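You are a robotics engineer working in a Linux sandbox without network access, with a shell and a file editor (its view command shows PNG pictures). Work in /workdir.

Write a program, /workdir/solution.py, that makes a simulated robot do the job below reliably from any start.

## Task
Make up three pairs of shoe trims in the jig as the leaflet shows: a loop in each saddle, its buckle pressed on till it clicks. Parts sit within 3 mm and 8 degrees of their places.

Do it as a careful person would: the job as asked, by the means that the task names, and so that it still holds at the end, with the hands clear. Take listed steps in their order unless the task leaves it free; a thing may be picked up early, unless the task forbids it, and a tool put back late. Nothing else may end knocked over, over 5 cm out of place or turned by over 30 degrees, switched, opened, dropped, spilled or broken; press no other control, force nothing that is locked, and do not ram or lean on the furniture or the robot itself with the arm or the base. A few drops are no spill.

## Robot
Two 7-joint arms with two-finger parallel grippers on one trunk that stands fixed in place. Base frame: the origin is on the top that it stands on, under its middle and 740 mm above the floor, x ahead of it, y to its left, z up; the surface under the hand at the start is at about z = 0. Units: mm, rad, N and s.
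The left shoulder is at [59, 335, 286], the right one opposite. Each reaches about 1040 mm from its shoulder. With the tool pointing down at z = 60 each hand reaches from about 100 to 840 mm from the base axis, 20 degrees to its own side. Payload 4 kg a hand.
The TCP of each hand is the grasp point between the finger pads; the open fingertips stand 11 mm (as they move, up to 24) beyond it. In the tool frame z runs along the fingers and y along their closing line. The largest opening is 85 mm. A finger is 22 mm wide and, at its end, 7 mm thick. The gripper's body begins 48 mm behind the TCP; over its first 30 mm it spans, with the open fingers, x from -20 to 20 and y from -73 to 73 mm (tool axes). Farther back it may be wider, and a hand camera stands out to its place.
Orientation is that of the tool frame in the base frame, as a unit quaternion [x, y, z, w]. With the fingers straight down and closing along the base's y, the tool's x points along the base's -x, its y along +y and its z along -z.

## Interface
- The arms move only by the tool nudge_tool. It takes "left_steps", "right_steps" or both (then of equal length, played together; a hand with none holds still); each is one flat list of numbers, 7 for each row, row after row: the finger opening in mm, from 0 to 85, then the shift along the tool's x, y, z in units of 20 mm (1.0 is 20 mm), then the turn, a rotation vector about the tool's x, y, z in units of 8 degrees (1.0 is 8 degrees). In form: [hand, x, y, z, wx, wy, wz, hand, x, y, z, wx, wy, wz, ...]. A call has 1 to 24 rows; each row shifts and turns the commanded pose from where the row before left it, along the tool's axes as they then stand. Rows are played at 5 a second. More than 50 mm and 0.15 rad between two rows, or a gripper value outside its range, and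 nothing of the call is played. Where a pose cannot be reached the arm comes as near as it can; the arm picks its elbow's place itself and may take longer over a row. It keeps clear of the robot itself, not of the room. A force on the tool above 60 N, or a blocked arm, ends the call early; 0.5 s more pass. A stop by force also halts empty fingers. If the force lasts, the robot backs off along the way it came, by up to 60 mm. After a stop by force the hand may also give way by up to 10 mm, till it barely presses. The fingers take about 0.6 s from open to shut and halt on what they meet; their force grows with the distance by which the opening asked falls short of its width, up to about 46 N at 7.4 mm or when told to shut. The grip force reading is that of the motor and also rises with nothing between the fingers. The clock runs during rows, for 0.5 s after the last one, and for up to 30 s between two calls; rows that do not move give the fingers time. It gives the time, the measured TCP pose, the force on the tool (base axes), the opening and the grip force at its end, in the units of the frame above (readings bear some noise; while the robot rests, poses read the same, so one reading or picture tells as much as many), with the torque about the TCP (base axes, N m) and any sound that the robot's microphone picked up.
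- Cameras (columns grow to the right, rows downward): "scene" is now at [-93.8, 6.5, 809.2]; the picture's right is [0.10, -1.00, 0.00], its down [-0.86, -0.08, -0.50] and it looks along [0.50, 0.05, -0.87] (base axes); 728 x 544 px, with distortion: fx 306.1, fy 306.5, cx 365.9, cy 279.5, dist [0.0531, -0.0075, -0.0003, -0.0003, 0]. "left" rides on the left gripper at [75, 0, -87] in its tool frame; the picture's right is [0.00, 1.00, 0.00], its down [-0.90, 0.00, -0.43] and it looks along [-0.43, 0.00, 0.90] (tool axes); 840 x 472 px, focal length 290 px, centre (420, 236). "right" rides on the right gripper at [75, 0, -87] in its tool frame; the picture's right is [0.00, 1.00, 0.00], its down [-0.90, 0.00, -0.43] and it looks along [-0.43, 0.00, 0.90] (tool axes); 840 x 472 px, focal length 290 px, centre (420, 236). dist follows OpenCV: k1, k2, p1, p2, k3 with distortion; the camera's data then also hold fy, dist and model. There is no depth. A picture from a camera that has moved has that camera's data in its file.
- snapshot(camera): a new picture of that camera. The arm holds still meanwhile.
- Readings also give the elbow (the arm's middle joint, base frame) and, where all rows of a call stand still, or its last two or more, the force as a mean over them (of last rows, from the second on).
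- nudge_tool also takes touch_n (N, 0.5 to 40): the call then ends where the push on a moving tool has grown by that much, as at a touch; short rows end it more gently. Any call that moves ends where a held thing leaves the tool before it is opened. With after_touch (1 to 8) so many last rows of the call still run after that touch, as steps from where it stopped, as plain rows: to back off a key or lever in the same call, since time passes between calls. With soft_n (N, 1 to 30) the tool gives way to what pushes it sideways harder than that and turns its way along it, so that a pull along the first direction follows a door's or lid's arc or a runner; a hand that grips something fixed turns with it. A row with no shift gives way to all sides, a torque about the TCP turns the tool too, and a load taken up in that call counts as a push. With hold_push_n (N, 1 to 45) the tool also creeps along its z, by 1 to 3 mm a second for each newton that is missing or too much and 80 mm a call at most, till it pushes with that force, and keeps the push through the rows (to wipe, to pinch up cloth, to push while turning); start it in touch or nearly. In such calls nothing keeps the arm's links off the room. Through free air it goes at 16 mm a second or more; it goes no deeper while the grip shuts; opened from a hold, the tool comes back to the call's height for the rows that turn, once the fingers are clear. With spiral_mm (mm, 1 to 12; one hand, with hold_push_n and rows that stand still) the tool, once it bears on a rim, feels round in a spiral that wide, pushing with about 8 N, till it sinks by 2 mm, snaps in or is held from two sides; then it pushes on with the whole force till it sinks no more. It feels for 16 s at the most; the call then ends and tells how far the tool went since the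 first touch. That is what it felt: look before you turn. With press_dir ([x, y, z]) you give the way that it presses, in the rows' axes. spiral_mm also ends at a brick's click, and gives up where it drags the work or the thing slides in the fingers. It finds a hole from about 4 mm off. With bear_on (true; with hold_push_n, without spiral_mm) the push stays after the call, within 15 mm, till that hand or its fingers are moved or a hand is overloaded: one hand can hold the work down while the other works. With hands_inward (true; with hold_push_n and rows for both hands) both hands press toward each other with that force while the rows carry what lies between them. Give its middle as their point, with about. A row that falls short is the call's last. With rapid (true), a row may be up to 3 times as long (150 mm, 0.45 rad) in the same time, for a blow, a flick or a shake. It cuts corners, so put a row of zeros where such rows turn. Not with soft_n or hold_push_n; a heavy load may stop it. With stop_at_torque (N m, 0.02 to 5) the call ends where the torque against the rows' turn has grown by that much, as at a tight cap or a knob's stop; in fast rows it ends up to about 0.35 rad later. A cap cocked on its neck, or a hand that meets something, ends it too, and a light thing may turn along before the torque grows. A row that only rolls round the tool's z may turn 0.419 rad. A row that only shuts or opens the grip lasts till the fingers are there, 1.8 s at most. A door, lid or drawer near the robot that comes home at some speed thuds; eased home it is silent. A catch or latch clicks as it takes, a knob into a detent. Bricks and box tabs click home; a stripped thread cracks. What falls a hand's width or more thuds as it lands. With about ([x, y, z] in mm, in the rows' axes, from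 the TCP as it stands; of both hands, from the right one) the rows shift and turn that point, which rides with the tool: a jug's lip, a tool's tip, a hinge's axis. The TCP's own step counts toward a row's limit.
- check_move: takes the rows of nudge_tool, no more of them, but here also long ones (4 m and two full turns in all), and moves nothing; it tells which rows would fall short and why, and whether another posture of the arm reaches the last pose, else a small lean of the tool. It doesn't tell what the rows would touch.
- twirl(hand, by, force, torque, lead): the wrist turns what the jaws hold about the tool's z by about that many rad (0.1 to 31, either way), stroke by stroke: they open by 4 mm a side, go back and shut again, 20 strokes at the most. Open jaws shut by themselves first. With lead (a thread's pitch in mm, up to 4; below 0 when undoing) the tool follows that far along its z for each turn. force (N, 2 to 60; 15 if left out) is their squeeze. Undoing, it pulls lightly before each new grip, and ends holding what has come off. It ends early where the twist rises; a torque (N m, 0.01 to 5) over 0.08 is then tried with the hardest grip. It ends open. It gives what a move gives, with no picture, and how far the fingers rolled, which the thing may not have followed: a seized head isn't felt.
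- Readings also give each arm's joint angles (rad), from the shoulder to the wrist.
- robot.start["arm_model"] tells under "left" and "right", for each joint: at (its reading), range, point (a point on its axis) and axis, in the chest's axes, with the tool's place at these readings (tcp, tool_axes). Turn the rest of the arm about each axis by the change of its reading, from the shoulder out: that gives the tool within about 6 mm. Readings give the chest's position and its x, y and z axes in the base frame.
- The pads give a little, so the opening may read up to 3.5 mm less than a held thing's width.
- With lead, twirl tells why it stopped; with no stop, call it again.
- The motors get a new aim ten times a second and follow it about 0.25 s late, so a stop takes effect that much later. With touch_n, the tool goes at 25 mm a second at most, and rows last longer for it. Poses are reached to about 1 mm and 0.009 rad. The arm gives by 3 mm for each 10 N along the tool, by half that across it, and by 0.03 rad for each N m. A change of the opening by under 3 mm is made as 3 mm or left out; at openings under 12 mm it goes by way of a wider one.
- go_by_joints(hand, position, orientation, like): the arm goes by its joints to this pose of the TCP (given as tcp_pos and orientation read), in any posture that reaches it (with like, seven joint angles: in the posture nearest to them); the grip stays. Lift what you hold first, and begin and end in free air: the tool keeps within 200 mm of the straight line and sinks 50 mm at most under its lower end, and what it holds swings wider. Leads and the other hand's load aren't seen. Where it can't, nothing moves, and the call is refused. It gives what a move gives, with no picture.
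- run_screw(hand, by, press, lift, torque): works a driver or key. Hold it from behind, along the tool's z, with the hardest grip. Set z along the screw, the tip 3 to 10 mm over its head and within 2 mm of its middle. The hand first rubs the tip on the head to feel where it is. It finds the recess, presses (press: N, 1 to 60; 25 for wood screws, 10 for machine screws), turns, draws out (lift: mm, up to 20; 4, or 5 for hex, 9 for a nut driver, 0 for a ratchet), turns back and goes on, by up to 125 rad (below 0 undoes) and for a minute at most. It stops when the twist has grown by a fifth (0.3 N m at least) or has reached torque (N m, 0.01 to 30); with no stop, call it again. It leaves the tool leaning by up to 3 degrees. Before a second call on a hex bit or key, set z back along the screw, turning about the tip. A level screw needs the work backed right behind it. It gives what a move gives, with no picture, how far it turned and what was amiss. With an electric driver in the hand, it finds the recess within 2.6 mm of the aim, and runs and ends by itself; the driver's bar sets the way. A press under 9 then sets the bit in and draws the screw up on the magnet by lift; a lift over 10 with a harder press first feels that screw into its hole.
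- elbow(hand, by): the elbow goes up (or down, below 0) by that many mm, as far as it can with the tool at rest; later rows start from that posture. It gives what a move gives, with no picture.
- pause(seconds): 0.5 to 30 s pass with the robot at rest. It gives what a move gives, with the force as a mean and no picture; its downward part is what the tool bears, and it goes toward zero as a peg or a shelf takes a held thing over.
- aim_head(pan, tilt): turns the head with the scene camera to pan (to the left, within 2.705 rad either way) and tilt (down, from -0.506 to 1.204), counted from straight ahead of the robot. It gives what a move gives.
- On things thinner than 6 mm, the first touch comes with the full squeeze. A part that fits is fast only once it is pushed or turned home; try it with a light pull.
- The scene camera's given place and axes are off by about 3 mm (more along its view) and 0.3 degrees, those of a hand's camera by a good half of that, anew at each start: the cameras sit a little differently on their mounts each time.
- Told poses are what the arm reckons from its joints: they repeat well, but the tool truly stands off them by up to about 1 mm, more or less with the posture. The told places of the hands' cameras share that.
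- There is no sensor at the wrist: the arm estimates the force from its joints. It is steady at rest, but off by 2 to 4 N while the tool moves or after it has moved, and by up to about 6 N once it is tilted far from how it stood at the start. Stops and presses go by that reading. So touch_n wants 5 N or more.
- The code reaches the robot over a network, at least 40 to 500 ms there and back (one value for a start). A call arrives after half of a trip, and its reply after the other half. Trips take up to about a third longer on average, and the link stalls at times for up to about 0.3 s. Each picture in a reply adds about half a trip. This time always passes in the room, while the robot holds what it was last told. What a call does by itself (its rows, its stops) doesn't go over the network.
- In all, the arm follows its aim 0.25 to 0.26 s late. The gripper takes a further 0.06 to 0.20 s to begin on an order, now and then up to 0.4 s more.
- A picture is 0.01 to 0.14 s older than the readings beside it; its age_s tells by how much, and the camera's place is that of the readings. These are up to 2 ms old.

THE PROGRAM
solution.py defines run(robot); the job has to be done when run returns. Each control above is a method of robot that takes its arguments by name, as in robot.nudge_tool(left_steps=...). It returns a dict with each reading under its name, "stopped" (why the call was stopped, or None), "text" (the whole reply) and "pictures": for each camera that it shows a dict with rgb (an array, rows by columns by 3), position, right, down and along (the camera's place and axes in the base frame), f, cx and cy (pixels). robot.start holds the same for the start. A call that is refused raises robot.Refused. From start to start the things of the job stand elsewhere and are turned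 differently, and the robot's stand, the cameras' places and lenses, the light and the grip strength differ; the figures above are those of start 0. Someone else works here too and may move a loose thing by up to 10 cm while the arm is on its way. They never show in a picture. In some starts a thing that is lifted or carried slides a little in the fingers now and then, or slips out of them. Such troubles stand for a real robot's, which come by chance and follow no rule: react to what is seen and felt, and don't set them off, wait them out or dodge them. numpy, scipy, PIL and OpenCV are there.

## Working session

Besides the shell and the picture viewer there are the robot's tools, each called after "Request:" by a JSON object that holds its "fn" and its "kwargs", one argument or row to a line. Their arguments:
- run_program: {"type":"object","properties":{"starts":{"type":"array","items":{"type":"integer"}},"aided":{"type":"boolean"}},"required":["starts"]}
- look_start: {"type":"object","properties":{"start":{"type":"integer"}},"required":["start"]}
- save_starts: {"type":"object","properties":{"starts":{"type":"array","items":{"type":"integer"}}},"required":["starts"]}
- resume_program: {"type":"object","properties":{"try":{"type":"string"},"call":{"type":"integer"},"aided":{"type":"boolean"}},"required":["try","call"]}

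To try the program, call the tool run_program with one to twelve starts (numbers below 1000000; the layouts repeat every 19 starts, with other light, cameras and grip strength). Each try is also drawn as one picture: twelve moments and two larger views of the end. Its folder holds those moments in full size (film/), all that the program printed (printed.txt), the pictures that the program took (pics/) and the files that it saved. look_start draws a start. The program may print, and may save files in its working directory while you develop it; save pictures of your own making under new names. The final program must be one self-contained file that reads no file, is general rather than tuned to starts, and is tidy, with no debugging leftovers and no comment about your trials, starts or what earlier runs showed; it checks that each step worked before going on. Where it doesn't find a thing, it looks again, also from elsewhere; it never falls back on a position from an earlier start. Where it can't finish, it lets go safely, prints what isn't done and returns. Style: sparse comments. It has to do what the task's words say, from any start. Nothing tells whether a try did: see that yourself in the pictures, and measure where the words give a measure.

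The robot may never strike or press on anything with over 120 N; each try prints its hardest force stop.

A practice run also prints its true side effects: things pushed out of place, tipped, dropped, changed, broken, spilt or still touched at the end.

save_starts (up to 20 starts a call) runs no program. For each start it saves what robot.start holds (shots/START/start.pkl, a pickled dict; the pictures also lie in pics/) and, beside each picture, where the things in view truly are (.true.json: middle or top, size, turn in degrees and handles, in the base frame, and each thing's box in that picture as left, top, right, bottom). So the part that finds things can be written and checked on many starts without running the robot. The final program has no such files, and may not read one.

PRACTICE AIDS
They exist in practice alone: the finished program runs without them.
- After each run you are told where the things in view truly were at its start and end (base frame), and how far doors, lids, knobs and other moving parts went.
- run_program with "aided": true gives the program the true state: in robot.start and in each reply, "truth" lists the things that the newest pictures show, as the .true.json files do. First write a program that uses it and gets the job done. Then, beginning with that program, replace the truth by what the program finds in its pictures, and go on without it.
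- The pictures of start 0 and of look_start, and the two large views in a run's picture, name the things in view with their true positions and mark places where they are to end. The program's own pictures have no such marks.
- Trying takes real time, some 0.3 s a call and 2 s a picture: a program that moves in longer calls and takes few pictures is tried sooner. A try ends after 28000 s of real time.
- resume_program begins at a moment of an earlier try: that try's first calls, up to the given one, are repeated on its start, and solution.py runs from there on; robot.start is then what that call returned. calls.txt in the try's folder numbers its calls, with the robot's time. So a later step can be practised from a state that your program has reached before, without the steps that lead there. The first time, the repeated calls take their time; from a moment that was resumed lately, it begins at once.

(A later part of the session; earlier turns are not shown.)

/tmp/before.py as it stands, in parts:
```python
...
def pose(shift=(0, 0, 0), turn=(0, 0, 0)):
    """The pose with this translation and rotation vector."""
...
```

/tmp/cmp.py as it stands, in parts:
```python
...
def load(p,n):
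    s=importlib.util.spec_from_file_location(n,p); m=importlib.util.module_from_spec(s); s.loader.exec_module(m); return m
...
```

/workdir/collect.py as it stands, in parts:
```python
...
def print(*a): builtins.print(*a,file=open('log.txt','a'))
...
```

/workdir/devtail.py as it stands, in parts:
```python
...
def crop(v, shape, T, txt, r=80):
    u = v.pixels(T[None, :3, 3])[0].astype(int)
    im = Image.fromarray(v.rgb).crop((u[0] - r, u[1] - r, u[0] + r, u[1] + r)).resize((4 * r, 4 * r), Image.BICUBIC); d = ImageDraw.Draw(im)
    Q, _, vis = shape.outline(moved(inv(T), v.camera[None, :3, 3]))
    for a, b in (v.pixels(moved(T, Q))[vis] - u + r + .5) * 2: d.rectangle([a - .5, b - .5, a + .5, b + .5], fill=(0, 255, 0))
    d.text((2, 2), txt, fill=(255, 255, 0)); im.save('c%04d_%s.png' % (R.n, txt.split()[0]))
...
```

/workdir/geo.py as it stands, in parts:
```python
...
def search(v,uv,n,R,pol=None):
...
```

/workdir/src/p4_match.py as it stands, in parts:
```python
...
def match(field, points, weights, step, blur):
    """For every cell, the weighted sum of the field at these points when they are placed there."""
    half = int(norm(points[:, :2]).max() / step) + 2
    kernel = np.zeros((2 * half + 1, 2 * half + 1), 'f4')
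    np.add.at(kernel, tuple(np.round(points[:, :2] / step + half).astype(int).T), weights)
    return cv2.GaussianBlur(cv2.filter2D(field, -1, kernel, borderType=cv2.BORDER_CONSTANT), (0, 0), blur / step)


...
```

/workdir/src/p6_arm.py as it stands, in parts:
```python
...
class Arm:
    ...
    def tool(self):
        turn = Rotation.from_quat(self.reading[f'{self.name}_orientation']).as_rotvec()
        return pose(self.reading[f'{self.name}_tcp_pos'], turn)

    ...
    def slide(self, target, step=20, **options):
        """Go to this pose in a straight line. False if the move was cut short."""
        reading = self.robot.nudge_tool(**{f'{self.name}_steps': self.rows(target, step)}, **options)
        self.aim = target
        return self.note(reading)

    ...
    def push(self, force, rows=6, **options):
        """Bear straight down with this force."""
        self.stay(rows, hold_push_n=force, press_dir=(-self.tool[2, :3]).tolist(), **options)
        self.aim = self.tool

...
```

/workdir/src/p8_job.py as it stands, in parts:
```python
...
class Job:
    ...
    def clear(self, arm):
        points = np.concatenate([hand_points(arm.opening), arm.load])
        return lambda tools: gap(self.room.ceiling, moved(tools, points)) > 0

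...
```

Request:
{"fn": "run_program", "kwargs": {
  "starts": [190,191,192,193,194,195,196],
  "aided": false
}}

```text
start 190: the program ran to its end; ended at 1552 s after 791 calls; force stops 1, the hardest at 60 N; side effects: none; picture: runs/037_start190/film.png
truly, at the start (base frame, mm): slotted loop middle [364.0, 112.0, 21.0], turned -100.0 degrees; slotted loop middle [374.0, 234.0, 15.0], turned -141.0 degrees; slotted loop middle [222.0, -106.0, 12.0], turned 19.0 degrees; slotted loop middle [368.0, 330.0, 6.0], turned 0.0 degrees; slotted loop middle [274.0, 214.0, 24.0], turned 145.0 degrees; slotted loop middle [265.0, 328.0, 6.0], turned -172.0 degrees; pronged buckle middle [203.0, -307.0, 23.0], turned -12.0 degrees; pronged buckle middle [313.0, -204.0, 23.0], turned -11.0 degrees; pronged buckle middle [224.0, -189.0, 23.0], turned -10.0 degrees; pronged buckle middle [302.0, -263.0, 23.0], turned -9.0 degrees; pronged buckle middle [214.0, -248.0, 23.0], turned -8.0 degrees; pronged buckle middle [292.0, -322.0, 23.0], turned -7.0 degrees; leaflet middle [562.0, -81.0, 133.0], turned -100.0 degrees; buckle rest middle [258.0, -255.0, 9.0], turned -100.0 degrees; loop rest middle [285.0, 194.0, 9.0], turned -81.0 degrees; gauge peg middle [355.0, 416.0, 45.0], turned -90.0 degrees
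truly, at the end (base frame, mm): slotted loop middle [355.0, 64.0, 32.0], turned 180.0 degrees; slotted loop middle [267.0, 64.0, 32.0], turned -180.0 degrees; slotted loop middle [355.0, 0.0, 32.0], turned 0.0 degrees; slotted loop middle [267.0, 0.0, 32.0], turned 0.0 degrees; slotted loop middle [355.0, -64.0, 32.0], turned -180.0 degrees; slotted loop middle [267.0, -64.0, 32.0], turned -180.0 degrees; pronged buckle middle [355.0, 64.0, 38.0], turned 0.0 degrees; pronged buckle middle [267.0, 64.0, 38.0], turned 0.0 degrees; pronged buckle middle [355.0, 0.0, 38.0], turned 1.0 degrees; pronged buckle middle [267.0, 0.0, 38.0], turned 0.0 degrees; pronged buckle middle [267.0, -64.0, 38.0], turned 180.0 degrees; pronged buckle middle [355.0, -64.0, 38.0], turned 0.0 degrees; fine hole punch middle [305.0, 504.0, 34.0], turned -90.0 degrees; wide hole punch middle [355.0, 504.0, 34.0], turned -90.0 degrees; gauge peg middle [305.0, 460.0, 45.0], turned -90.0 degrees; leather swatch middle [279.0, -650.0, 19.0], turned -90.0 degrees
All six trims are made up.

start 191: the program ran to its end; ended at 1429 s after 737 calls; force stops 0; side effects: none; picture: runs/037_start191/film.png
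truly, at the start (base frame, mm): slotted loop middle [167.0, 132.0, 6.0], turned 88.0 degrees; slotted loop middle [208.0, 238.0, 9.0], turned 158.0 degrees; slotted loop middle [353.0, 213.0, 12.0], turned 179.0 degrees; slotted loop middle [168.0, 397.0, 6.0], turned -167.0 degrees; slotted loop middle [443.0, 381.0, 6.0], turned -35.0 degrees; slotted loop middle [206.0, 37.0, 18.0], turned -92.0 degrees; pronged buckle middle [157.0, -175.0, 23.0], turned -3.0 degrees; pronged buckle middle [249.0, -57.0, 23.0], turned -2.0 degrees; pronged buckle middle [160.0, -55.0, 23.0], turned -1.0 degrees; pronged buckle middle [248.0, -116.0, 23.0], turned 0.0 degrees; pronged buckle middle [158.0, -115.0, 23.0], turned 1.0 degrees; pronged buckle middle [247.0, -176.0, 23.0], turned 2.0 degrees; leaflet middle [529.0, 34.0, 133.0], turned -91.0 degrees; loop rest middle [305.0, 320.0, 9.0], turned -90.0 degrees; gauge peg middle [355.0, 516.0, 45.0], turned -90.0 degrees; wide hole punch middle [305.0, 516.0, 34.0], turned -90.0 degrees
truly, at the end (base frame, mm): slotted loop middle [267.0, 164.0, 32.0], turned -180.0 degrees; slotted loop middle [355.0, 164.0, 32.0], turned -180.0 degrees; slotted loop middle [267.0, 100.0, 32.0], turned 180.0 degrees; slotted loop middle [355.0, 100.0, 32.0], turned 0.0 degrees; slotted loop middle [355.0, 36.0, 32.0], turned 0.0 degrees; slotted loop middle [267.0, 36.0, 32.0], turned 0.0 degrees; pronged buckle middle [267.0, 164.0, 38.0], turned 0.0 degrees; pronged buckle middle [355.0, 164.0, 38.0], turned 0.0 degrees; pronged buckle middle [267.0, 100.0, 38.0], turned 1.0 degrees; pronged buckle middle [355.0, 100.0, 38.0], turned 0.0 degrees; pronged buckle middle [355.0, 36.0, 38.0], turned 1.0 degrees; pronged buckle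 middle [267.0, 36.0, 38.0], turned 0.0 degrees; gauge peg middle [305.0, 560.0, 45.0], turned -90.0 degrees; fine hole punch middle [305.0, 604.0, 34.0], turned -90.0 degrees; wide hole punch middle [355.0, 604.0, 34.0], turned -90.0 degrees; fine hole punch middle [355.0, 560.0, 34.0], turned -90.0 degrees
All six trims are made up.

start 192: the program ran to its end; ended at 2895 s after 1408 calls; force stops 3, the hardest at 60 N; side effects: none; picture: runs/037_start192/film.png
truly, at the start (base frame, mm): slotted loop middle [236.0, 313.0, 6.0], turned 64.0 degrees; slotted loop middle [171.0, 153.0, 6.0], turned -87.0 degrees; slotted loop middle [238.0, 128.0, 24.0], turned -92.0 degrees; slotted loop middle [436.0, 47.0, 6.0], turned -63.0 degrees; slotted loop middle [308.0, 288.0, 6.0], turned 94.0 degrees; slotted loop middle [368.0, 151.0, 24.0], turned -18.0 degrees; pronged buckle middle [253.0, -378.0, 23.0], turned 29.0 degrees; pronged buckle middle [268.0, -229.0, 23.0], turned 30.0 degrees; pronged buckle middle [191.0, -275.0, 23.0], turned 31.0 degrees; pronged buckle middle [299.0, -280.0, 23.0], turned 32.0 degrees; pronged buckle middle [222.0, -326.0, 23.0], turned 33.0 degrees; pronged buckle middle [330.0, -332.0, 23.0], turned 34.0 degrees; buckle rest middle [260.0, -303.0, 9.0], turned -59.0 degrees; leaflet middle [603.0, -59.0, 133.0], turned -85.0 degrees; loop rest middle [319.0, 159.0, 9.0], turned -90.0 degrees; gauge peg middle [355.0, 366.0, 45.0], turned -90.0 degrees
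truly, at the end (base frame, mm): slotted loop middle [267.0, 14.0, 32.0], turned 0.0 degrees; slotted loop middle [355.0, 14.0, 32.0], turned 0.0 degrees; slotted loop middle [356.0, -50.0, 32.0], turned -180.0 degrees; slotted loop middle [267.0, -50.0, 32.0], turned -180.0 degrees; slotted loop middle [267.0, -114.0, 32.0], turned 0.0 degrees; slotted loop middle [355.0, -114.0, 32.0], turned 0.0 degrees; pronged buckle middle [355.0, 14.0, 38.0], turned 179.0 degrees; pronged buckle middle [267.0, 14.0, 38.0], turned 0.0 degrees; pronged buckle middle [274.0, -84.0, 17.0], turned 7.0 degrees; pronged buckle middle [356.0, -50.0, 38.0], turned 0.0 degrees; pronged buckle middle [355.0, -114.0, 38.0], turned 1.0 degrees; pronged buckle middle [267.0, -114.0, 38.0], turned 0.0 degrees; fine hole punch middle [305.0, 454.0, 34.0], turned -90.0 degrees; wide hole punch middle [355.0, 454.0, 34.0], turned -90.0 degrees; leather swatch middle [279.0, -700.0, 19.0], turned -90.0 degrees; leather swatch middle [357.0, -700.0, 19.0], turned -90.0 degrees
Not done: the silver buckle of the near row.

start 193: the program ran to its end; ended at 1038 s after 467 calls; force stops 0; side effects: none; picture: runs/037_start193/film.png
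truly, at the start (base frame, mm): slotted loop middle [140.0, 267.0, 15.0], turned -176.0 degrees; slotted loop middle [369.0, 338.0, 9.0], turned 137.0 degrees; slotted loop middle [159.0, 153.0, 12.0], turned -173.0 degrees; slotted loop middle [224.0, 185.0, 15.0], turned -85.0 degrees; slotted loop middle [219.0, 387.0, 6.0], turned 159.0 degrees; slotted loop middle [312.0, 165.0, 15.0], turned 79.0 degrees; pronged buckle middle [222.0, -277.0, 23.0], turned 10.0 degrees; pronged buckle middle [286.0, -141.0, 23.0], turned 11.0 degrees; pronged buckle middle [198.0, -159.0, 23.0], turned 12.0 degrees; pronged buckle middle [298.0, -200.0, 23.0], turned 13.0 degrees; pronged buckle middle [210.0, -218.0, 23.0], turned 14.0 degrees; pronged buckle middle [310.0, -258.0, 23.0], turned 15.0 degrees; leaflet middle [509.0, 7.0, 133.0], turned -93.0 degrees; buckle rest middle [254.0, -209.0, 9.0], turned -78.0 degrees; loop rest middle [255.0, 270.0, 9.0], turned -90.0 degrees; gauge peg middle [305.0, 466.0, 45.0], turned -90.0 degrees
truly, at the end (base frame, mm): slotted loop middle [305.0, 114.0, 32.0], turned 180.0 degrees; slotted loop middle [217.0, 114.0, 32.0], turned 180.0 degrees; slotted loop middle [217.0, 50.0, 32.0], turned -180.0 degrees; slotted loop middle [305.0, 50.0, 32.0], turned 0.0 degrees; slotted loop middle [305.0, -14.0, 32.0], turned 180.0 degrees; slotted loop middle [217.0, -14.0, 32.0], turned 0.0 degrees; pronged buckle middle [217.0, 114.0, 38.0], turned 1.0 degrees; pronged buckle middle [305.0, 114.0, 38.0], turned 1.0 degrees; pronged buckle middle [217.0, 50.0, 38.0], turned 0.0 degrees; pronged buckle middle [305.0, 50.0, 38.0], turned 1.0 degrees; pronged buckle middle [305.0, -14.0, 38.0], turned 1.0 degrees; pronged buckle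 middle [217.0, -14.0, 38.0], turned 0.0 degrees; wide hole punch middle [305.0, 554.0, 34.0], turned -90.0 degrees; fine hole punch middle [255.0, 554.0, 34.0], turned -90.0 degrees; gauge peg middle [255.0, 510.0, 45.0], turned -90.0 degrees; fine hole punch middle [305.0, 510.0, 34.0], turned -90.0 degrees
All six trims are made up.

start 194: the program ran to its end; ended at 1197 s after 561 calls; force stops 1, the hardest at 60 N; side effects: none; picture: runs/037_start194/film.png
truly, at the start (base frame, mm): slotted loop middle [406.0, 392.0, 15.0], turned -165.0 degrees; slotted loop middle [174.0, 176.0, 12.0], turned 35.0 degrees; slotted loop middle [168.0, -23.0, 6.0], turned 15.0 degrees; slotted loop middle [182.0, 315.0, 13.0], turned 112.0 degrees; slotted loop middle [224.0, 382.0, 16.0], turned -168.0 degrees; slotted loop middle [321.0, 404.0, 16.0], turned -133.0 degrees; pronged buckle middle [337.0, -216.0, 23.0], turned 4.0 degrees; pronged buckle middle [414.0, -88.0, 23.0], turned 5.0 degrees; pronged buckle middle [324.0, -97.0, 23.0], turned 6.0 degrees; pronged buckle middle [420.0, -147.0, 23.0], turned 7.0 degrees; pronged buckle middle [330.0, -157.0, 23.0], turned 8.0 degrees; pronged buckle middle [426.0, -207.0, 23.0], turned 9.0 degrees; buckle rest middle [375.0, -152.0, 9.0], turned -84.0 degrees; leaflet middle [594.0, 214.0, 133.0], turned -91.0 degrees; gauge peg middle [355.0, 516.0, 45.0], turned -90.0 degrees; loop rest middle [291.0, 348.0, 9.0], turned -106.0 degrees
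truly, at the end (base frame, mm): slotted loop middle [355.0, 164.0, 32.0], turned 180.0 degrees; slotted loop middle [267.0, 164.0, 32.0], turned 180.0 degrees; slotted loop middle [267.0, 100.0, 32.0], turned 0.0 degrees; slotted loop middle [355.0, 100.0, 32.0], turned 180.0 degrees; slotted loop middle [267.0, 36.0, 32.0], turned 180.0 degrees; slotted loop middle [355.0, 36.0, 32.0], turned 180.0 degrees; pronged buckle middle [355.0, 164.0, 38.0], turned 1.0 degrees; pronged buckle middle [267.0, 164.0, 38.0], turned 0.0 degrees; pronged buckle middle [355.0, 100.0, 38.0], turned 0.0 degrees; pronged buckle middle [267.0, 100.0, 38.0], turned 0.0 degrees; pronged buckle middle [355.0, 36.0, 38.0], turned 1.0 degrees; pronged buckle middle [267.0, 36.0, 38.0], turned 1.0 degrees; gauge peg middle [305.0, 560.0, 45.0], turned -90.0 degrees; fine hole punch middle [305.0, 604.0, 34.0], turned -90.0 degrees; wide hole punch middle [355.0, 604.0, 34.0], turned -90.0 degrees; fine hole punch middle [355.0, 560.0, 34.0], turned -90.0 degrees
All six trims are made up.

start 195: the program ran to its end; ended at 909 s after 477 calls; force stops 1, the hardest at 60 N; side effects: none; picture: runs/037_start195/film.png
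truly, at the start (base frame, mm): slotted loop middle [137.0, -57.0, 12.0], turned 138.0 degrees; slotted loop middle [146.0, 156.0, 6.0], turned 72.0 degrees; slotted loop middle [225.0, 233.0, 15.0], turned -116.0 degrees; slotted loop middle [333.0, 290.0, 6.0], turned 173.0 degrees; slotted loop middle [141.0, 20.0, 12.0], turned 3.0 degrees; slotted loop middle [253.0, 157.0, 24.0], turned 170.0 degrees; pronged buckle middle [185.0, -356.0, 23.0], turned -6.0 degrees; pronged buckle middle [284.0, -243.0, 23.0], turned -5.0 degrees; pronged buckle middle [194.0, -237.0, 23.0], turned -4.0 degrees; pronged buckle middle [280.0, -303.0, 23.0], turned -3.0 degrees; pronged buckle middle [190.0, -297.0, 23.0], turned -2.0 degrees; pronged buckle middle [275.0, -363.0, 23.0], turned -1.0 degrees; leaflet middle [534.0, -40.0, 133.0], turned -80.0 degrees; loop rest middle [271.0, 163.0, 9.0], turned -84.0 degrees; buckle rest middle [235.0, -300.0, 9.0], turned -94.0 degrees; leather swatch middle [307.0, -700.0, 19.0], turned -90.0 degrees
truly, at the end (base frame, mm): slotted loop middle [305.0, 14.0, 32.0], turned 180.0 degrees; slotted loop middle [217.0, 14.0, 32.0], turned 0.0 degrees; slotted loop middle [305.0, -50.0, 32.0], turned 180.0 degrees; slotted loop middle [217.0, -50.0, 32.0], turned 180.0 degrees; slotted loop middle [217.0, -114.0, 32.0], turned 0.0 degrees; slotted loop middle [305.0, -114.0, 32.0], turned -180.0 degrees; pronged buckle middle [305.0, 14.0, 38.0], turned 1.0 degrees; pronged buckle middle [217.0, 14.0, 38.0], turned 0.0 degrees; pronged buckle middle [217.0, -50.0, 38.0], turned 0.0 degrees; pronged buckle middle [305.0, -50.0, 38.0], turned 1.0 degrees; pronged buckle middle [217.0, -114.0, 38.0], turned 0.0 degrees; pronged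 buckle middle [305.0, -114.0, 38.0], turned 0.0 degrees; wide hole punch middle [305.0, 454.0, 34.0], turned -90.0 degrees; fine hole punch middle [255.0, 454.0, 34.0], turned -90.0 degrees; leather swatch middle [307.0, -700.0, 19.0], turned -90.0 degrees; leather swatch middle [229.0, -700.0, 19.0], turned -90.0 degrees
All six trims are made up.

start 196: the program ran to its end; ended at 990 s after 521 calls; force stops 1, the hardest at 60 N; side effects: none; picture: runs/037_start196/film.png
truly, at the start (base frame, mm): slotted loop middle [308.0, 314.0, 15.0], turned -95.0 degrees; slotted loop middle [391.0, 305.0, 6.0], turned -141.0 degrees; slotted loop middle [425.0, -87.0, 12.0], turned 35.0 degrees; slotted loop middle [197.0, -16.0, 12.0], turned -60.0 degrees; slotted loop middle [268.0, 147.0, 15.0], turned -131.0 degrees; slotted loop middle [428.0, 39.0, 6.0], turned -85.0 degrees; pronged buckle middle [219.0, -303.0, 23.0], turned -18.0 degrees; pronged buckle middle [339.0, -214.0, 23.0], turned -17.0 degrees; pronged buckle middle [253.0, -188.0, 23.0], turned -16.0 degrees; pronged buckle middle [322.0, -271.0, 23.0], turned -15.0 degrees; pronged buckle middle [236.0, -246.0, 23.0], turned -14.0 degrees; pronged buckle middle [305.0, -329.0, 23.0], turned -13.0 degrees; leaflet middle [591.0, -24.0, 133.0], turned -86.0 degrees; buckle rest middle [279.0, -259.0, 9.0], turned -106.0 degrees; loop rest middle [258.0, 224.0, 9.0], turned -106.0 degrees
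truly, at the end (base frame, mm): slotted loop middle [355.0, 64.0, 32.0], turned -180.0 degrees; slotted loop middle [268.0, 64.0, 32.0], turned -180.0 degrees; slotted loop middle [267.0, 0.0, 32.0], turned 0.0 degrees; slotted loop middle [355.0, 0.0, 32.0], turned 0.0 degrees; slotted loop middle [355.0, -64.0, 32.0], turned 180.0 degrees; slotted loop middle [267.0, -64.0, 32.0], turned 0.0 degrees; pronged buckle middle [355.0, 64.0, 38.0], turned 0.0 degrees; pronged buckle middle [268.0, 64.0, 38.0], turned 0.0 degrees; pronged buckle middle [267.0, 0.0, 38.0], turned 1.0 degrees; pronged buckle middle [355.0, 0.0, 38.0], turned 0.0 degrees; pronged buckle middle [355.0, -64.0, 38.0], turned 1.0 degrees; pronged buckle middle [267.0, -64.0, 38.0], turned 0.0 degrees; fine hole punch middle [305.0, 504.0, 34.0], turned -90.0 degrees; wide hole punch middle [355.0, 504.0, 34.0], turned -90.0 degrees; gauge peg middle [305.0, 460.0, 45.0], turned -90.0 degrees; leather swatch middle [279.0, -650.0, 19.0], turned -90.0 degrees
All six trims are made up.
```

```bash
cd /workdir; cmp solution.py bak/final_1.py && echo same; ls runs | tail -8; ls runs/037_start192; head -5 runs/037_start192/calls.txt | cut -c1-260; wc -l runs/037_start192/calls.txt; ls runs/037_start192/film
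```

```text
same
036_start77
037_start190
037_start191
037_start192
037_start193
037_start194
037_start195
037_start196
calls.txt
film
film.png
pics
printed.txt
solution.py
1 0.2 s snapshot
2 5.6 s go_by_joints
3 10.5 s go_by_joints
4 11.9 s aim_head
5 12.1 s snapshot
1408 runs/037_start192/calls.txt
00_0s.png
01_40s.png
02_125s.png
03_266s.png
04_421s.png
05_652s.png
06_912s.png
07_1127s.png
08_1397s.png
09_1924s.png
10_2363s.png
11_2895s.png
```

View /workdir/runs/037_start192/film.png

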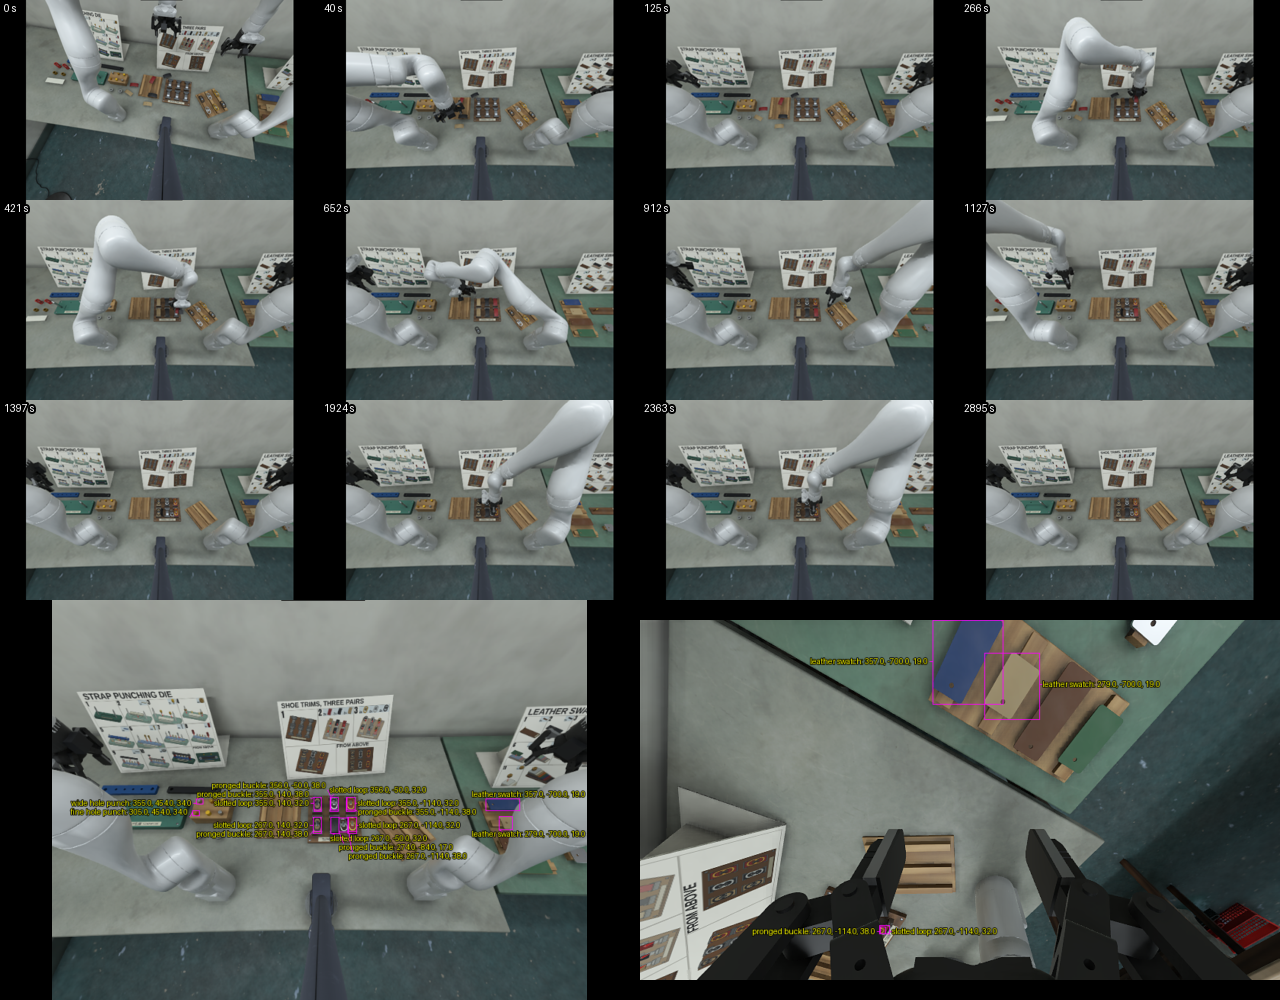

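```bash
cd /workdir; cat > /tmp/mont.py <<'E'
import sys,glob,json,numpy as np
from PIL import Image, ImageDraw
run,a,b,step=sys.argv[1],int(sys.argv[2]),int(sys.argv[3]),int(sys.argv[4]); P=np.array(eval(sys.argv[5]),float); R=float(sys.argv[6]) if len(sys.argv)>6 else 110
fs=sorted(glob.glob(f'/workdir/runs/{run}/pics/*.png'),key=lambda f:int(f.split('/')[-1].split('_')[0]))
out=[]
for f in fs:
    n=int(f.split('/')[-1].split('_')[0])
    if not a<=n<=b or 'scene' in f: continue
    j=json.load(open(f[:-4]+'.json')); d=P-j['position']; z=d@j['along']
    if z<40 or z>420: continue
    u,v=j['cx']+j['f']*(d@j['right'])/z,j['cy']+j['f']*(d@j['down'])/z
    if not(30<u<810 and 20<v<440): continue
    r=R*j['f']/z
    c=Image.open(f).convert('RGB').crop((int(u-r),int(v-r),int(u+r),int(v+r))).resize((250,250),Image.BICUBIC); ImageDraw.Draw(c).text((2,2),f.split('/')[-1][:-4],fill=(255,255,0)); out.append(c)
out=out[::step][:24]; W=6
M=Image.new('RGB',(250*W,250*((len(out)+W-1)//W)))
for i,c in enumerate(out): M.paste(c,(250*(i%W),250*(i//W)))
M.save('/tmp/m.png'); print(len(out))
E
ls runs/037_start192/pics | grep png | sort -n | tail -2; awk '$2>880 && $2<1130' runs/037_start192/calls.txt | sed -n '1p;$p'; python /tmp/mont.py 037_start192 230 420 7 "[275,-75,25]" 90
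```

```text
1473_right.png
1475_right.png
423 880.1 s check_move
542 1127.5 s snapshot
5
```

View /tmp/m.png

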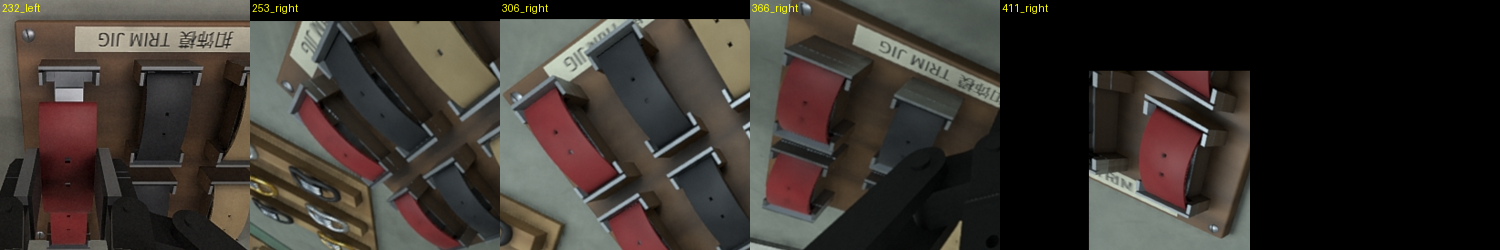

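```bash
cd /workdir; python /tmp/mont.py 037_start192 412 720 2 "[275,-75,25]" 80
```

```text
24
```

View /tmp/m.png

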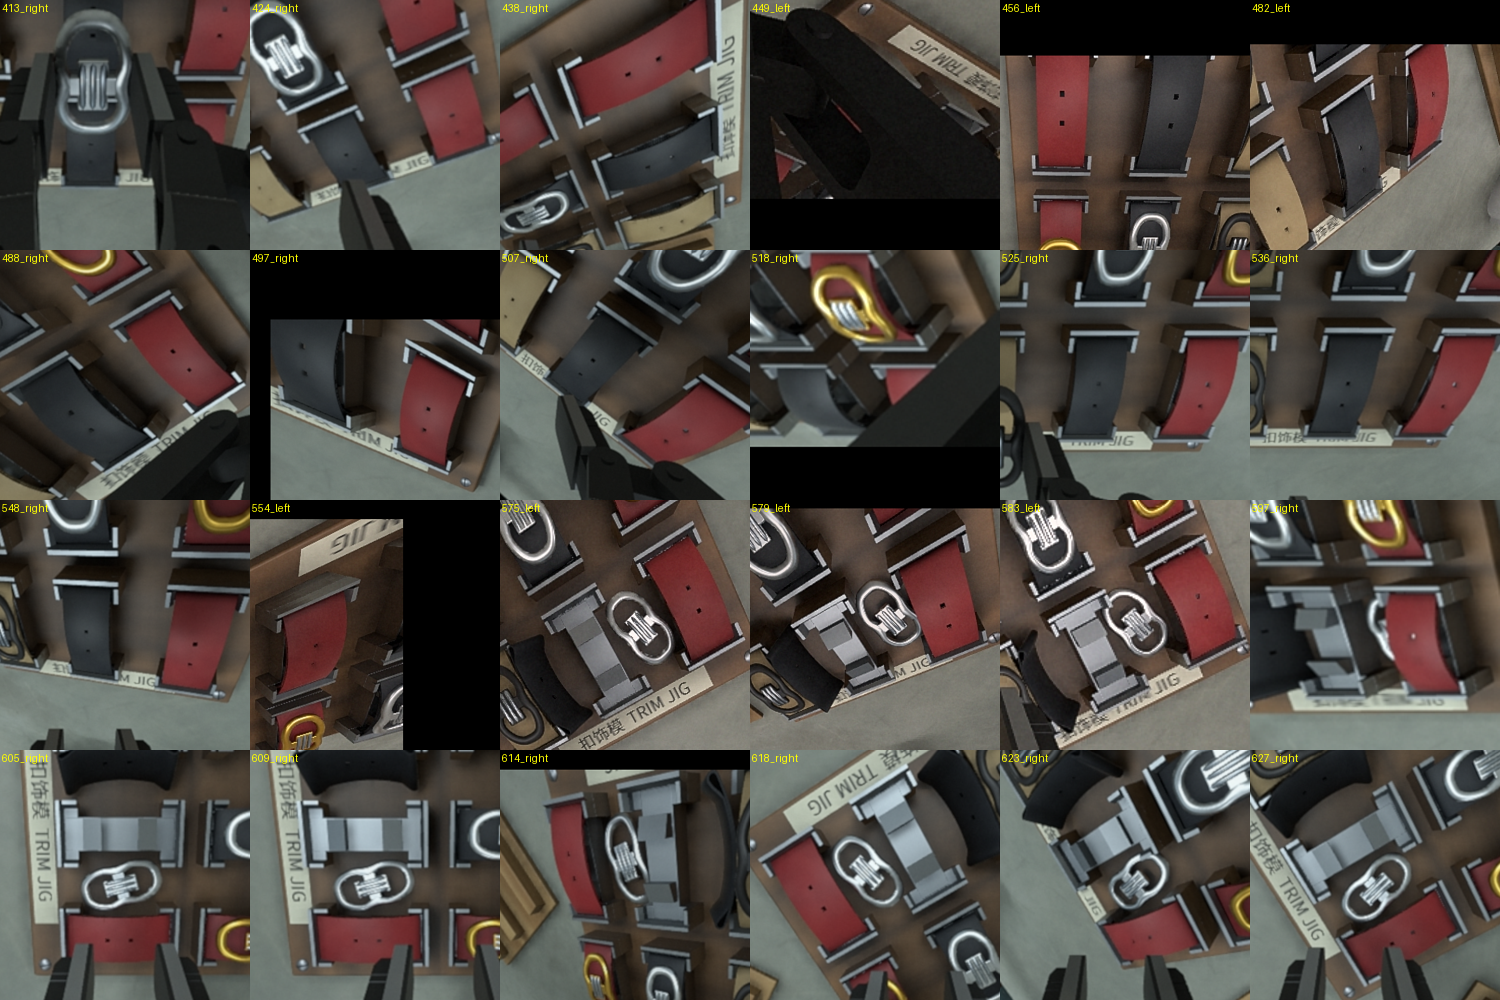

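```bash
cd /workdir; cat > /tmp/full.py <<'E'
import sys,glob,json,numpy as np
from PIL import Image, ImageDraw
run,a,b=sys.argv[1],int(sys.argv[2]),int(sys.argv[3])
fs=[f for f in sorted(glob.glob(f'/workdir/runs/{run}/pics/*.png'),key=lambda f:int(f.split('/')[-1].split('_')[0])) if a<=int(f.split('/')[-1].split('_')[0])<=b][:12]
M=Image.new('RGB',(480*3,270*((len(fs)+2)//3)))
for i,f in enumerate(fs):
    c=Image.open(f).convert('RGB').resize((480,270),Image.BICUBIC); ImageDraw.Draw(c).text((2,2),f.split('/')[-1][:-4]+' '+str(np.round(json.load(open(f[:-4]+'.json'))['position'])),fill=(255,255,0)); M.paste(c,(480*(i%3),270*(i//3)))
M.save('/tmp/m.png')
E
python /tmp/full.py 037_start192 554 576; sed -n '512,552p' runs/037_start192/calls.txt | awk '{printf "%s:%s:%s ", $1,$2,substr($4,1,5)}'
```

```text
512:1077.4:nudge 513:1079.2:nudge 514:1079.5:snaps 515:1082.9:go_by 516:1083.2:snaps 517:1083.8:check 518:1085.8:nudge 519:1088.6:nudge 520:1089.9:nudge 521:1091.5:nudge 522:1093.1:nudge 523:1094.8:go_by 524:1095.1:snaps 525:1097.6:go_by 526:1097.9:snaps 527:1102.2:go_by 528:1102.5:snaps 529:1106.4:go_by 530:1106.7:snaps 531:1111.1:go_by 532:1111.4:snaps 533:1113.5:go_by 534:1113.8:snaps 535:1116.3:go_by 536:1116.7:snaps 537:1118.9:go_by 538:1119.2:snaps 539:1124.6:go_by 540:1124.8:snaps 541:1127.2:go_by 542:1127.5:snaps 543:1130.8:go_by 544:1133.9:go_by 545:1134.1:snaps 546:1136.6:go_by 547:1137.0:snaps 548:1141.1:go_by 549:1141.3:snaps 550:1143.3:go_by 551:1143.6:snaps 552:1146.0:go_by 
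```

View /tmp/m.png

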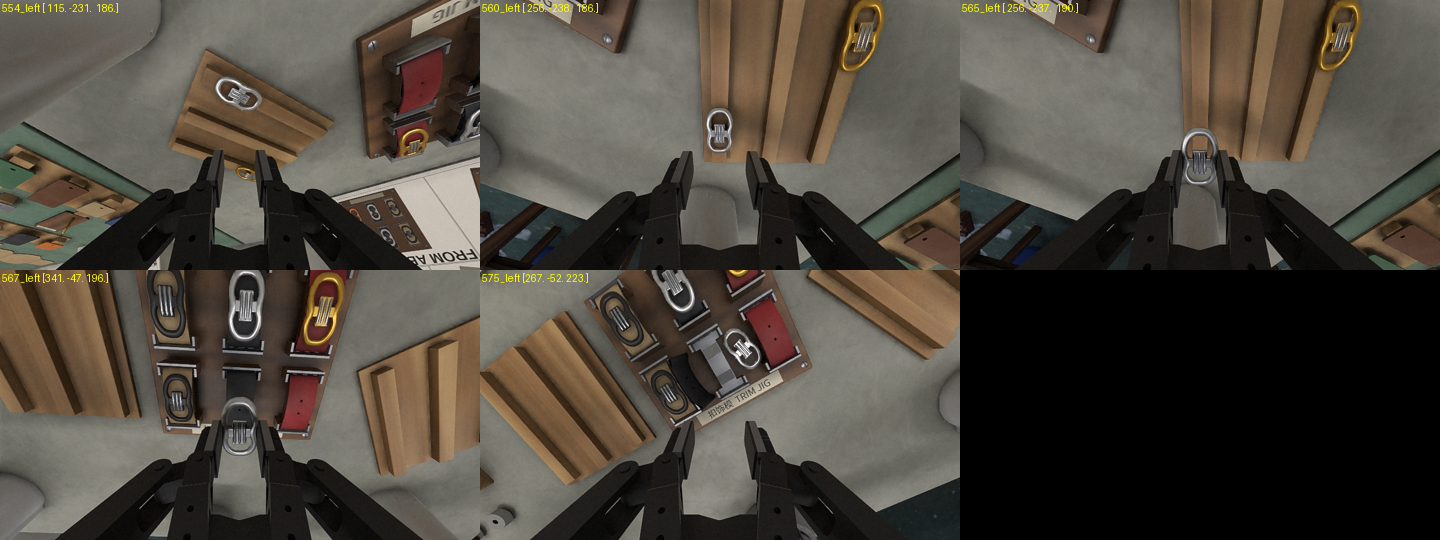

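```bash
cd /workdir; cat > solution.py <<'E'
def run(robot):
    s = robot.start
    print(s['text'][:260])
    print({k: s.get(k) for k in ('left_tcp_pos', 'left_orientation', 'left_ft_force', 'left_torque', 'left_grip_width', 'left_grasp_force', 'heard', 'stopped')})
    r = robot.snapshot(camera='left')
    print([(t['name'][-4:], t['centre'], t['yaw'], t['tilt']) for t in r['truth'] if abs(t['centre'][0] - 267) < 30 and abs(t['centre'][1] + 50) < 50])
E
```

```text
(no output)
```

Request:
{"fn": "resume_program", "kwargs": {
  "try": "037_start192",
  "call": 520,
  "aided": true
}}

```text
start 192: the program ran to its end; ended at 1090 s after 1 calls; force stops 1, the hardest at 60 N; side effects: tj buckle silver0 is still touched; tj loop black1 is still touched; picture: runs/038_start192/film.png
truly, at the start (base frame, mm): slotted loop middle [236.0, 313.0, 6.0], turned 64.0 degrees; slotted loop middle [171.0, 153.0, 6.0], turned -87.0 degrees; slotted loop middle [238.0, 128.0, 24.0], turned -92.0 degrees; slotted loop middle [436.0, 47.0, 6.0], turned -63.0 degrees; slotted loop middle [308.0, 288.0, 6.0], turned 94.0 degrees; slotted loop middle [368.0, 151.0, 24.0], turned -18.0 degrees; pronged buckle middle [253.0, -378.0, 23.0], turned 29.0 degrees; pronged buckle middle [268.0, -229.0, 23.0], turned 30.0 degrees; pronged buckle middle [191.0, -275.0, 23.0], turned 31.0 degrees; pronged buckle middle [299.0, -280.0, 23.0], turned 32.0 degrees; pronged buckle middle [222.0, -326.0, 23.0], turned 33.0 degrees; pronged buckle middle [330.0, -332.0, 23.0], turned 34.0 degrees; buckle rest middle [260.0, -303.0, 9.0], turned -59.0 degrees; leaflet middle [603.0, -59.0, 133.0], turned -85.0 degrees; loop rest middle [319.0, 159.0, 9.0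], turned -90.0 degrees; gauge peg middle [355.0, 366.0, 45.0], turned -90.0 degrees
truly, at the end (base frame, mm): slotted loop middle [267.0, 14.0, 32.0], turned 0.0 degrees; slotted loop middle [355.0, 14.0, 32.0], turned 0.0 degrees; slotted loop middle [356.0, -50.0, 32.0], turned -180.0 degrees; slotted loop middle [268.0, -39.0, 48.0], turned 4.0 degrees; slotted loop middle [267.0, -114.0, 32.0], turned 0.0 degrees; slotted loop middle [355.0, -114.0, 32.0], turned 0.0 degrees; pronged buckle middle [355.0, 14.0, 38.0], turned 179.0 degrees; pronged buckle middle [267.0, 14.0, 38.0], turned 0.0 degrees; pronged buckle middle [270.0, -52.0, 48.0], turned 0.0 degrees; pronged buckle middle [356.0, -50.0, 38.0], turned 0.0 degrees; pronged buckle middle [355.0, -114.0, 38.0], turned 1.0 degrees; pronged buckle middle [330.0, -332.0, 23.0], turned 34.0 degrees; loop rest middle [319.0, 159.0, 9.0], turned -90.0 degrees; buckle rest middle [260.0, -303.0, 9.0], turned -59.0 degrees; leather swatch middle [279.0, -700.0, 19.0], turned -90.0 degrees; leather swatch middle [357.0, -700.0, 19.0], turned -90.0 degrees
time: 1089.9
left_tcp_pos: [268.9, -49.1, 61.6]
left_orientation: [1.0, 0.024, -0.001, -0.009]
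left_ft_force: [2.9, -1.6, 0.2]
left_mean force: [1.29, -0.68, 7.64]
left_torque: [-0.06, 0.35, 0.12]
left_grip_width: 12.4
left_grasp_force: 2.6
left_joint angles: 
{'left_tcp_pos': [268.9, -49.1, 61.6], 'left_orientation': [1.0, 0.024, -0.001, -0.009], 'left_ft_force': [2.9, -1.6, 0.2], 'left_torque': [-0.06, 0.35, 0.12], 'left_grip_width': 12.4, 'left_grasp_force': 2.6, 'heard': None, 'stopped': 'stopped in row 3 (left hand): the force on the tool passed its limit at 60 N (the readings are from after the stop); the commanded pose is now the measured one'}
[('loop', [269.0, -41.0, 52.0], 4.0, 90), ('ckle', [269.0, -48.0, 52.0], 4.0, 90)]
```

```bash
cd /workdir; cat > /tmp/sp.py <<'E'
import glob,re,collections,numpy as np
rows=[]
for d in sorted(glob.glob('/workdir/runs/0[23]*')):
    try: A=open(d+'/all.txt').read().split('\n'); L=open(d+'/log.txt').read().split('\n')
    except Exception: continue
    A={int(l.split()[0]):l for l in A if l[:1].isdigit()}
    for n,l in A.items():
        if 'spiral_mm' not in l or n-1 not in A: continue
        pos=lambda l: np.array(eval(re.search(r'\[.*?\]',l).group()))
        why='60N' if 'passed its limit' in l or 'its limit' in l else 'sank' if 'sank' in l else l.split('}')[1][:60]
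        h=[x for x in L if x.startswith('  #%d lower'%(n-1))]
        h=float(h[0].split()[3]) if h else np.nan
        nxt=[x for x in L if re.match(r'  #(\d+) sits',x) and n<int(x.split()[0][1:])<n+14]
        pr=[x for x in L if re.match(r'  #(\d+) press',x) and n<int(x.split()[0][1:])<n+26]
        rows.append((d[-11:],n,h,why,pos(l)-pos(A[n-1]),nxt[0].split()[2] if nxt else '-',pr[0].split()[2] if pr else '-','snap' in l or 'click' in l, nxt[0] if nxt else ''))
print(len(rows)); 
for k,v in collections.Counter((r[3],r[5],r[6],r[7]) for r in rows).most_common(): print(v,k)
print(np.histogram([r[2] for r in rows],np.arange(-2,6.1,.5)))
for r in rows:
    if r[3]=='60N' or r[5]!='True': print(r[0],r[1],r[2],r[3][:30],r[4].round(1),r[5],r[6],r[7])
E
python /tmp/sp.py; grep -h "limit" runs/03[256]*/all.txt | awk '{print $2, $(NF-20), $0}' | grep -o "{.*}" | sort | uniq -c
```

```text
248
126 ('  ', 'True', 'True', False)
90 ('sank', 'True', 'True', False)
11 ('60N', 'True', 'True', False)
5 ('sank', 'True', 'False', False)
4 ('  ', 'True', 'False', False)
2 ('  ', 'False', '-', False)
2 ('60N', 'True', 'False', False)
2 ('60N', 'False', '-', False)
2 ('  stopped in r the held thing left the tool; the commanded p', 'True', 'True', False)
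2 ('sank', 'True', '-', True)
2 ('sank', 'False', '-', False)
(array([  0,   0,   0,   0,   0,   0,  42, 101,  65,  21,   7,   6,   3,
         3,   0,   0]), array([-2. , -1.5, -1. , -0.5,  0. ,  0.5,  1. ,  1.5,  2. ,  2.5,  3. ,
        3.5,  4. ,  4.5,  5. ,  5.5,  6. ]))
/023_start4 674 1.8 60N [-2.8  1.6 -0.6] True True False
/024_start1 1836 2.5    [-0.3  1.2 -0.6] False - False
024_start13 461 2.9 60N [ 1.3  2.1 -0.4] True True False
024_start13 626 1.3    [ 1.3  8.1 -0.1] False - False
024_start13 681 2.4 60N [0.2 1.9 0. ] True False False
024_start13 749 2.2 60N [ 1.8 -0.4  0.4] False - False
/024_start2 419 2.3 60N [ 0.9  1.3 -0.1] True True False
027_start14 249 3.4 60N [ 0.  -0.1 -0.4] False - False
027_start15 313 1.4 60N [ 2.2  0.4 -0.8] True True False
027_start17 344 1.8 60N [-0.5  0.1  0.3] True True False
/027_start6 357 2.1 60N [ 1.3 -0.9  0. ] True True False
028_start13 473 1.4 60N [0.  0.5 0.2] True True False
/028_start9 1147 2.6 60N [ 1.6 -1.4 -0.2] True False False
032_start40 1105 3.5 sank [-4.5 -1.  -4.5] False - False
032_start44 426 2.6 60N [-0.1  0.   0. ] True True False
032_start51 666 2.2 60N [ 1.1 -0.8 -0.2] True True False
035_start70 681 2.0 60N [ 0.4 -0.6 -1.2] True True False
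036_start46 298 1.6 sank [ 0.8 -1.1  1. ] False - False
036_start59 247 2.2 60N [-1.7  1.2  1. ] True True False
      4 {'hold_push_n': 10, 'spiral_mm': 4}
      1 {'hold_push_n': 22}
      1 {'hold_push_n': 2}
      1 {'hold_push_n': 30}
      2 {'touch_n': 6}
```

```bash
cd /workdir; cat >> /tmp/sp.py <<'E'
print('=====')
R=[r for r in rows if np.isfinite(r[2])]
h=np.array([r[2] for r in R]); dz=np.array([r[4][2] for r in R]); dxy=np.array([np.hypot(*r[4][:2]) for r in R]); ok=np.array([r[6]=='True' or r[7] for r in R])
e=[-9,-2.5,-1.8,-1.2,-.8,-.4,0,9]
print('h bin | dz bins',e)
for a in np.arange(1,5,.25):
    m=(h>=a)&(h<a+.25)
    if m.any(): print('%.2f'%a,np.histogram(dz[m],e)[0],'fail',(~ok[m]).sum(),'final %.1f'%np.median((h+dz)[m]),'dxy %.1f'%np.median(dxy[m]))
print([ (r[0],r[1],r[2],round(r[4][2],1),r[3][:4],r[5]) for r in R if not (r[6]=='True' or r[7])])
E
python /tmp/sp.py | sed -n '/=====/,$p'; awk '$1>=244 && $1<=248' runs/036_start59/all.txt | cut -c1-150; awk '$1>=295 && $1<=300' runs/036_start46/all.txt | cut -c1-150
```

```text
=====
h bin | dz bins [-9, -2.5, -1.8, -1.2, -0.8, -0.4, 0, 9]
1.00 [ 0  0  0  1  2  6 10] fail 0 final 1.1 dxy 1.6
1.25 [ 0  1  2  1  1  8 10] fail 1 final 1.2 dxy 1.7
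1.50 [ 1  2  2  1 14 20 21] fail 4 final 1.4 dxy 1.6
1.75 [ 3  1  6  4  6 11  9] fail 1 final 1.4 dxy 1.7
2.00 [ 1  2  2  8  8 14 13] fail 3 final 1.7 dxy 1.5
2.25 [2 0 0 2 8 2 3] fail 4 final 1.8 dxy 1.8
2.50 [3 1 3 2 3 1 2] fail 2 final 1.6 dxy 1.6
2.75 [0 0 2 2 0 2 0] fail 0 final 1.9 dxy 2.5
3.00 [1 1 0 1 0 0 2] fail 0 final 1.8 dxy 1.8
3.25 [1 0 0 0 0 1 0] fail 1 final 1.8 dxy 0.8
3.50 [1 1 2 0 0 0 0] fail 1 final 1.6 dxy 2.0
3.75 [0 1 0 0 0 0 1] fail 0 final 6.7 dxy 1.7
4.00 [0 1 0 0 0 0 1] fail 0 final 3.7 dxy 1.5
4.25 [0 0 1 0 0 0 0] fail 0 final 2.5 dxy 1.1
4.50 [0 1 0 0 0 1 1] fail 0 final 4.3 dxy 2.8
[('/024_start1', 1836, 2.5, np.float64(-0.6), '  ', 'False'), ('024_start13', 500, 2.0, np.float64(-0.5), '  ', 'True'), ('024_start13', 525, 2.3, np.float64(0.1), 'sank', 'True'), ('024_start13', 550, 1.6, np.float64(0.3), 'sank', 'True'), ('024_start13', 575, 1.5, np.float64(-0.6), '  ', 'True'), ('024_start13', 601, 1.8, np.float64(-0.4), '  ', 'True'), ('024_start13', 626, 1.3, np.float64(-0.1), '  ', 'False'), ('024_start13', 681, 2.4, np.float64(0.0), '60N', 'True'), ('024_start13', 749, 2.2, np.float64(0.4), '60N', 'False'), ('024_start13', 804, 2.4, np.float64(-0.4), 'sank', 'True'), ('024_start13', 829, 2.0, np.float64(-0.8), '  ', 'True'), ('024_start13', 854, 1.5, np.float64(0.7), 'sank', 'True'), ('027_start14', 249, 3.4, np.float64(-0.4), '60N', 'False'), ('/028_start9', 1147, 2.6, np.float64(-0.2), '60N', 'True'), ('032_start40', 1105, 3.5, np.float64(-4.5), 'sank', 'False'), ('036_start46', 298, 1.6, np.float64(1.0), 'sank', 'False'), ('036_start77', 699, 2.3, np.float64(-7.9), 'sank', 'True')]
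245 nudge r [356.6, 14.4, 74.8] F [2.1, -2.8, 0.3] w 28.8 51.1 17.0 {'touch_n': 15}  
246 nudge r [357.1, 14.0, 61.4] F [1.7, -0.8, 1.4] w 28.8 50.4 17.0 {'touch_n': 6}  stopped in r: the force on the tool changed by as much as was aske
247 nudge r [355.4, 15.2, 62.4] F [1.0, -1.1, -0.6] w 28.8 50.9 17.0 {'hold_push_n': 10, 'spiral_mm': 4}  stopped in r the force on the tool passed it
248 nudge r [355.7, 15.6, 62.6] F [0.8, -1.4, -0.7] w 39.6 0.0 40.0   
296 nudge r [355.3, 99.0, 75.0] F [-1.3, 0.5, -0.5] w 28.9 54.1 17.0 {'touch_n': 15}  
297 nudge r [355.9, 99.3, 61.5] F [0.1, 1.1, 0.8] w 28.9 54.0 17.0 {'touch_n': 6}  stopped in r: the force on the tool changed by as much as was asked
298 nudge r [356.7, 98.2, 62.5] F [-2.1, 2.2, 3.7] w 28.9 54.0 17.0 {'hold_push_n': 10, 'spiral_mm': 4}  stopped in r it sank and bears again, or is h
299 nudge r [356.7, 97.6, 61.8] F [-0.4, 0.7, -0.3] w 40.3 0.1 40.0   
300 nudge r [356.8, 97.3, 99.2] F [0.5, 0.9, 0.0] w 40.3 0.1 40.0   
```

```bash
cd /workdir; cat src/p[1-9]*.py > solution.py; cat >> solution.py <<'E'


def run(robot):
    arm = Arm(robot, 'left'); arm.opening = 17
    base = arm.tool; base[2, 3] = 59.6
    def truth():
        r = robot.snapshot(camera='left')
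        return ' '.join('%s%s/%d' % (t['name'][-4], np.array(t['centre'], int) - [267, -50, 0], t['tilt']) for t in r['truth'] if abs(t['centre'][0] - 267) < 30 and abs(t['centre'][1] + 50) < 30)
    offs = [(0, 0)] + [(d, 0) for d in (1, -1, 2, -2, 3, -3)] + [(0, 0)] + [(0, d) for d in (1, -1, 2, -2, 3, -3)] + [(0, 0), (1.5, 1.5), (-1.5, -1.5), (0, 0)]
    for x, y in offs:
        T = pose((x, y, 0)) @ base
        arm.slide(pose(Z * 16) @ T, step=10, touch_n=15)
        arm.slide(pose(Z * -3) @ T, step=2, touch_n=6); a = arm.tool[:3, 3] - T[:3, 3]
        arm.push(10, rows=4); b = arm.tool[:3, 3] - T[:3, 3]
        print(x, y, a.round(1), b.round(1), round(arm.reading['left_ft_force'][2]), truth(), arm.sounds or '', str(arm.reading['stopped'] or '')[30:70])
        arm.sounds.clear(); arm.slide(pose(Z * 12) @ arm.tool, step=10)
E
```

```text
(no output)
```

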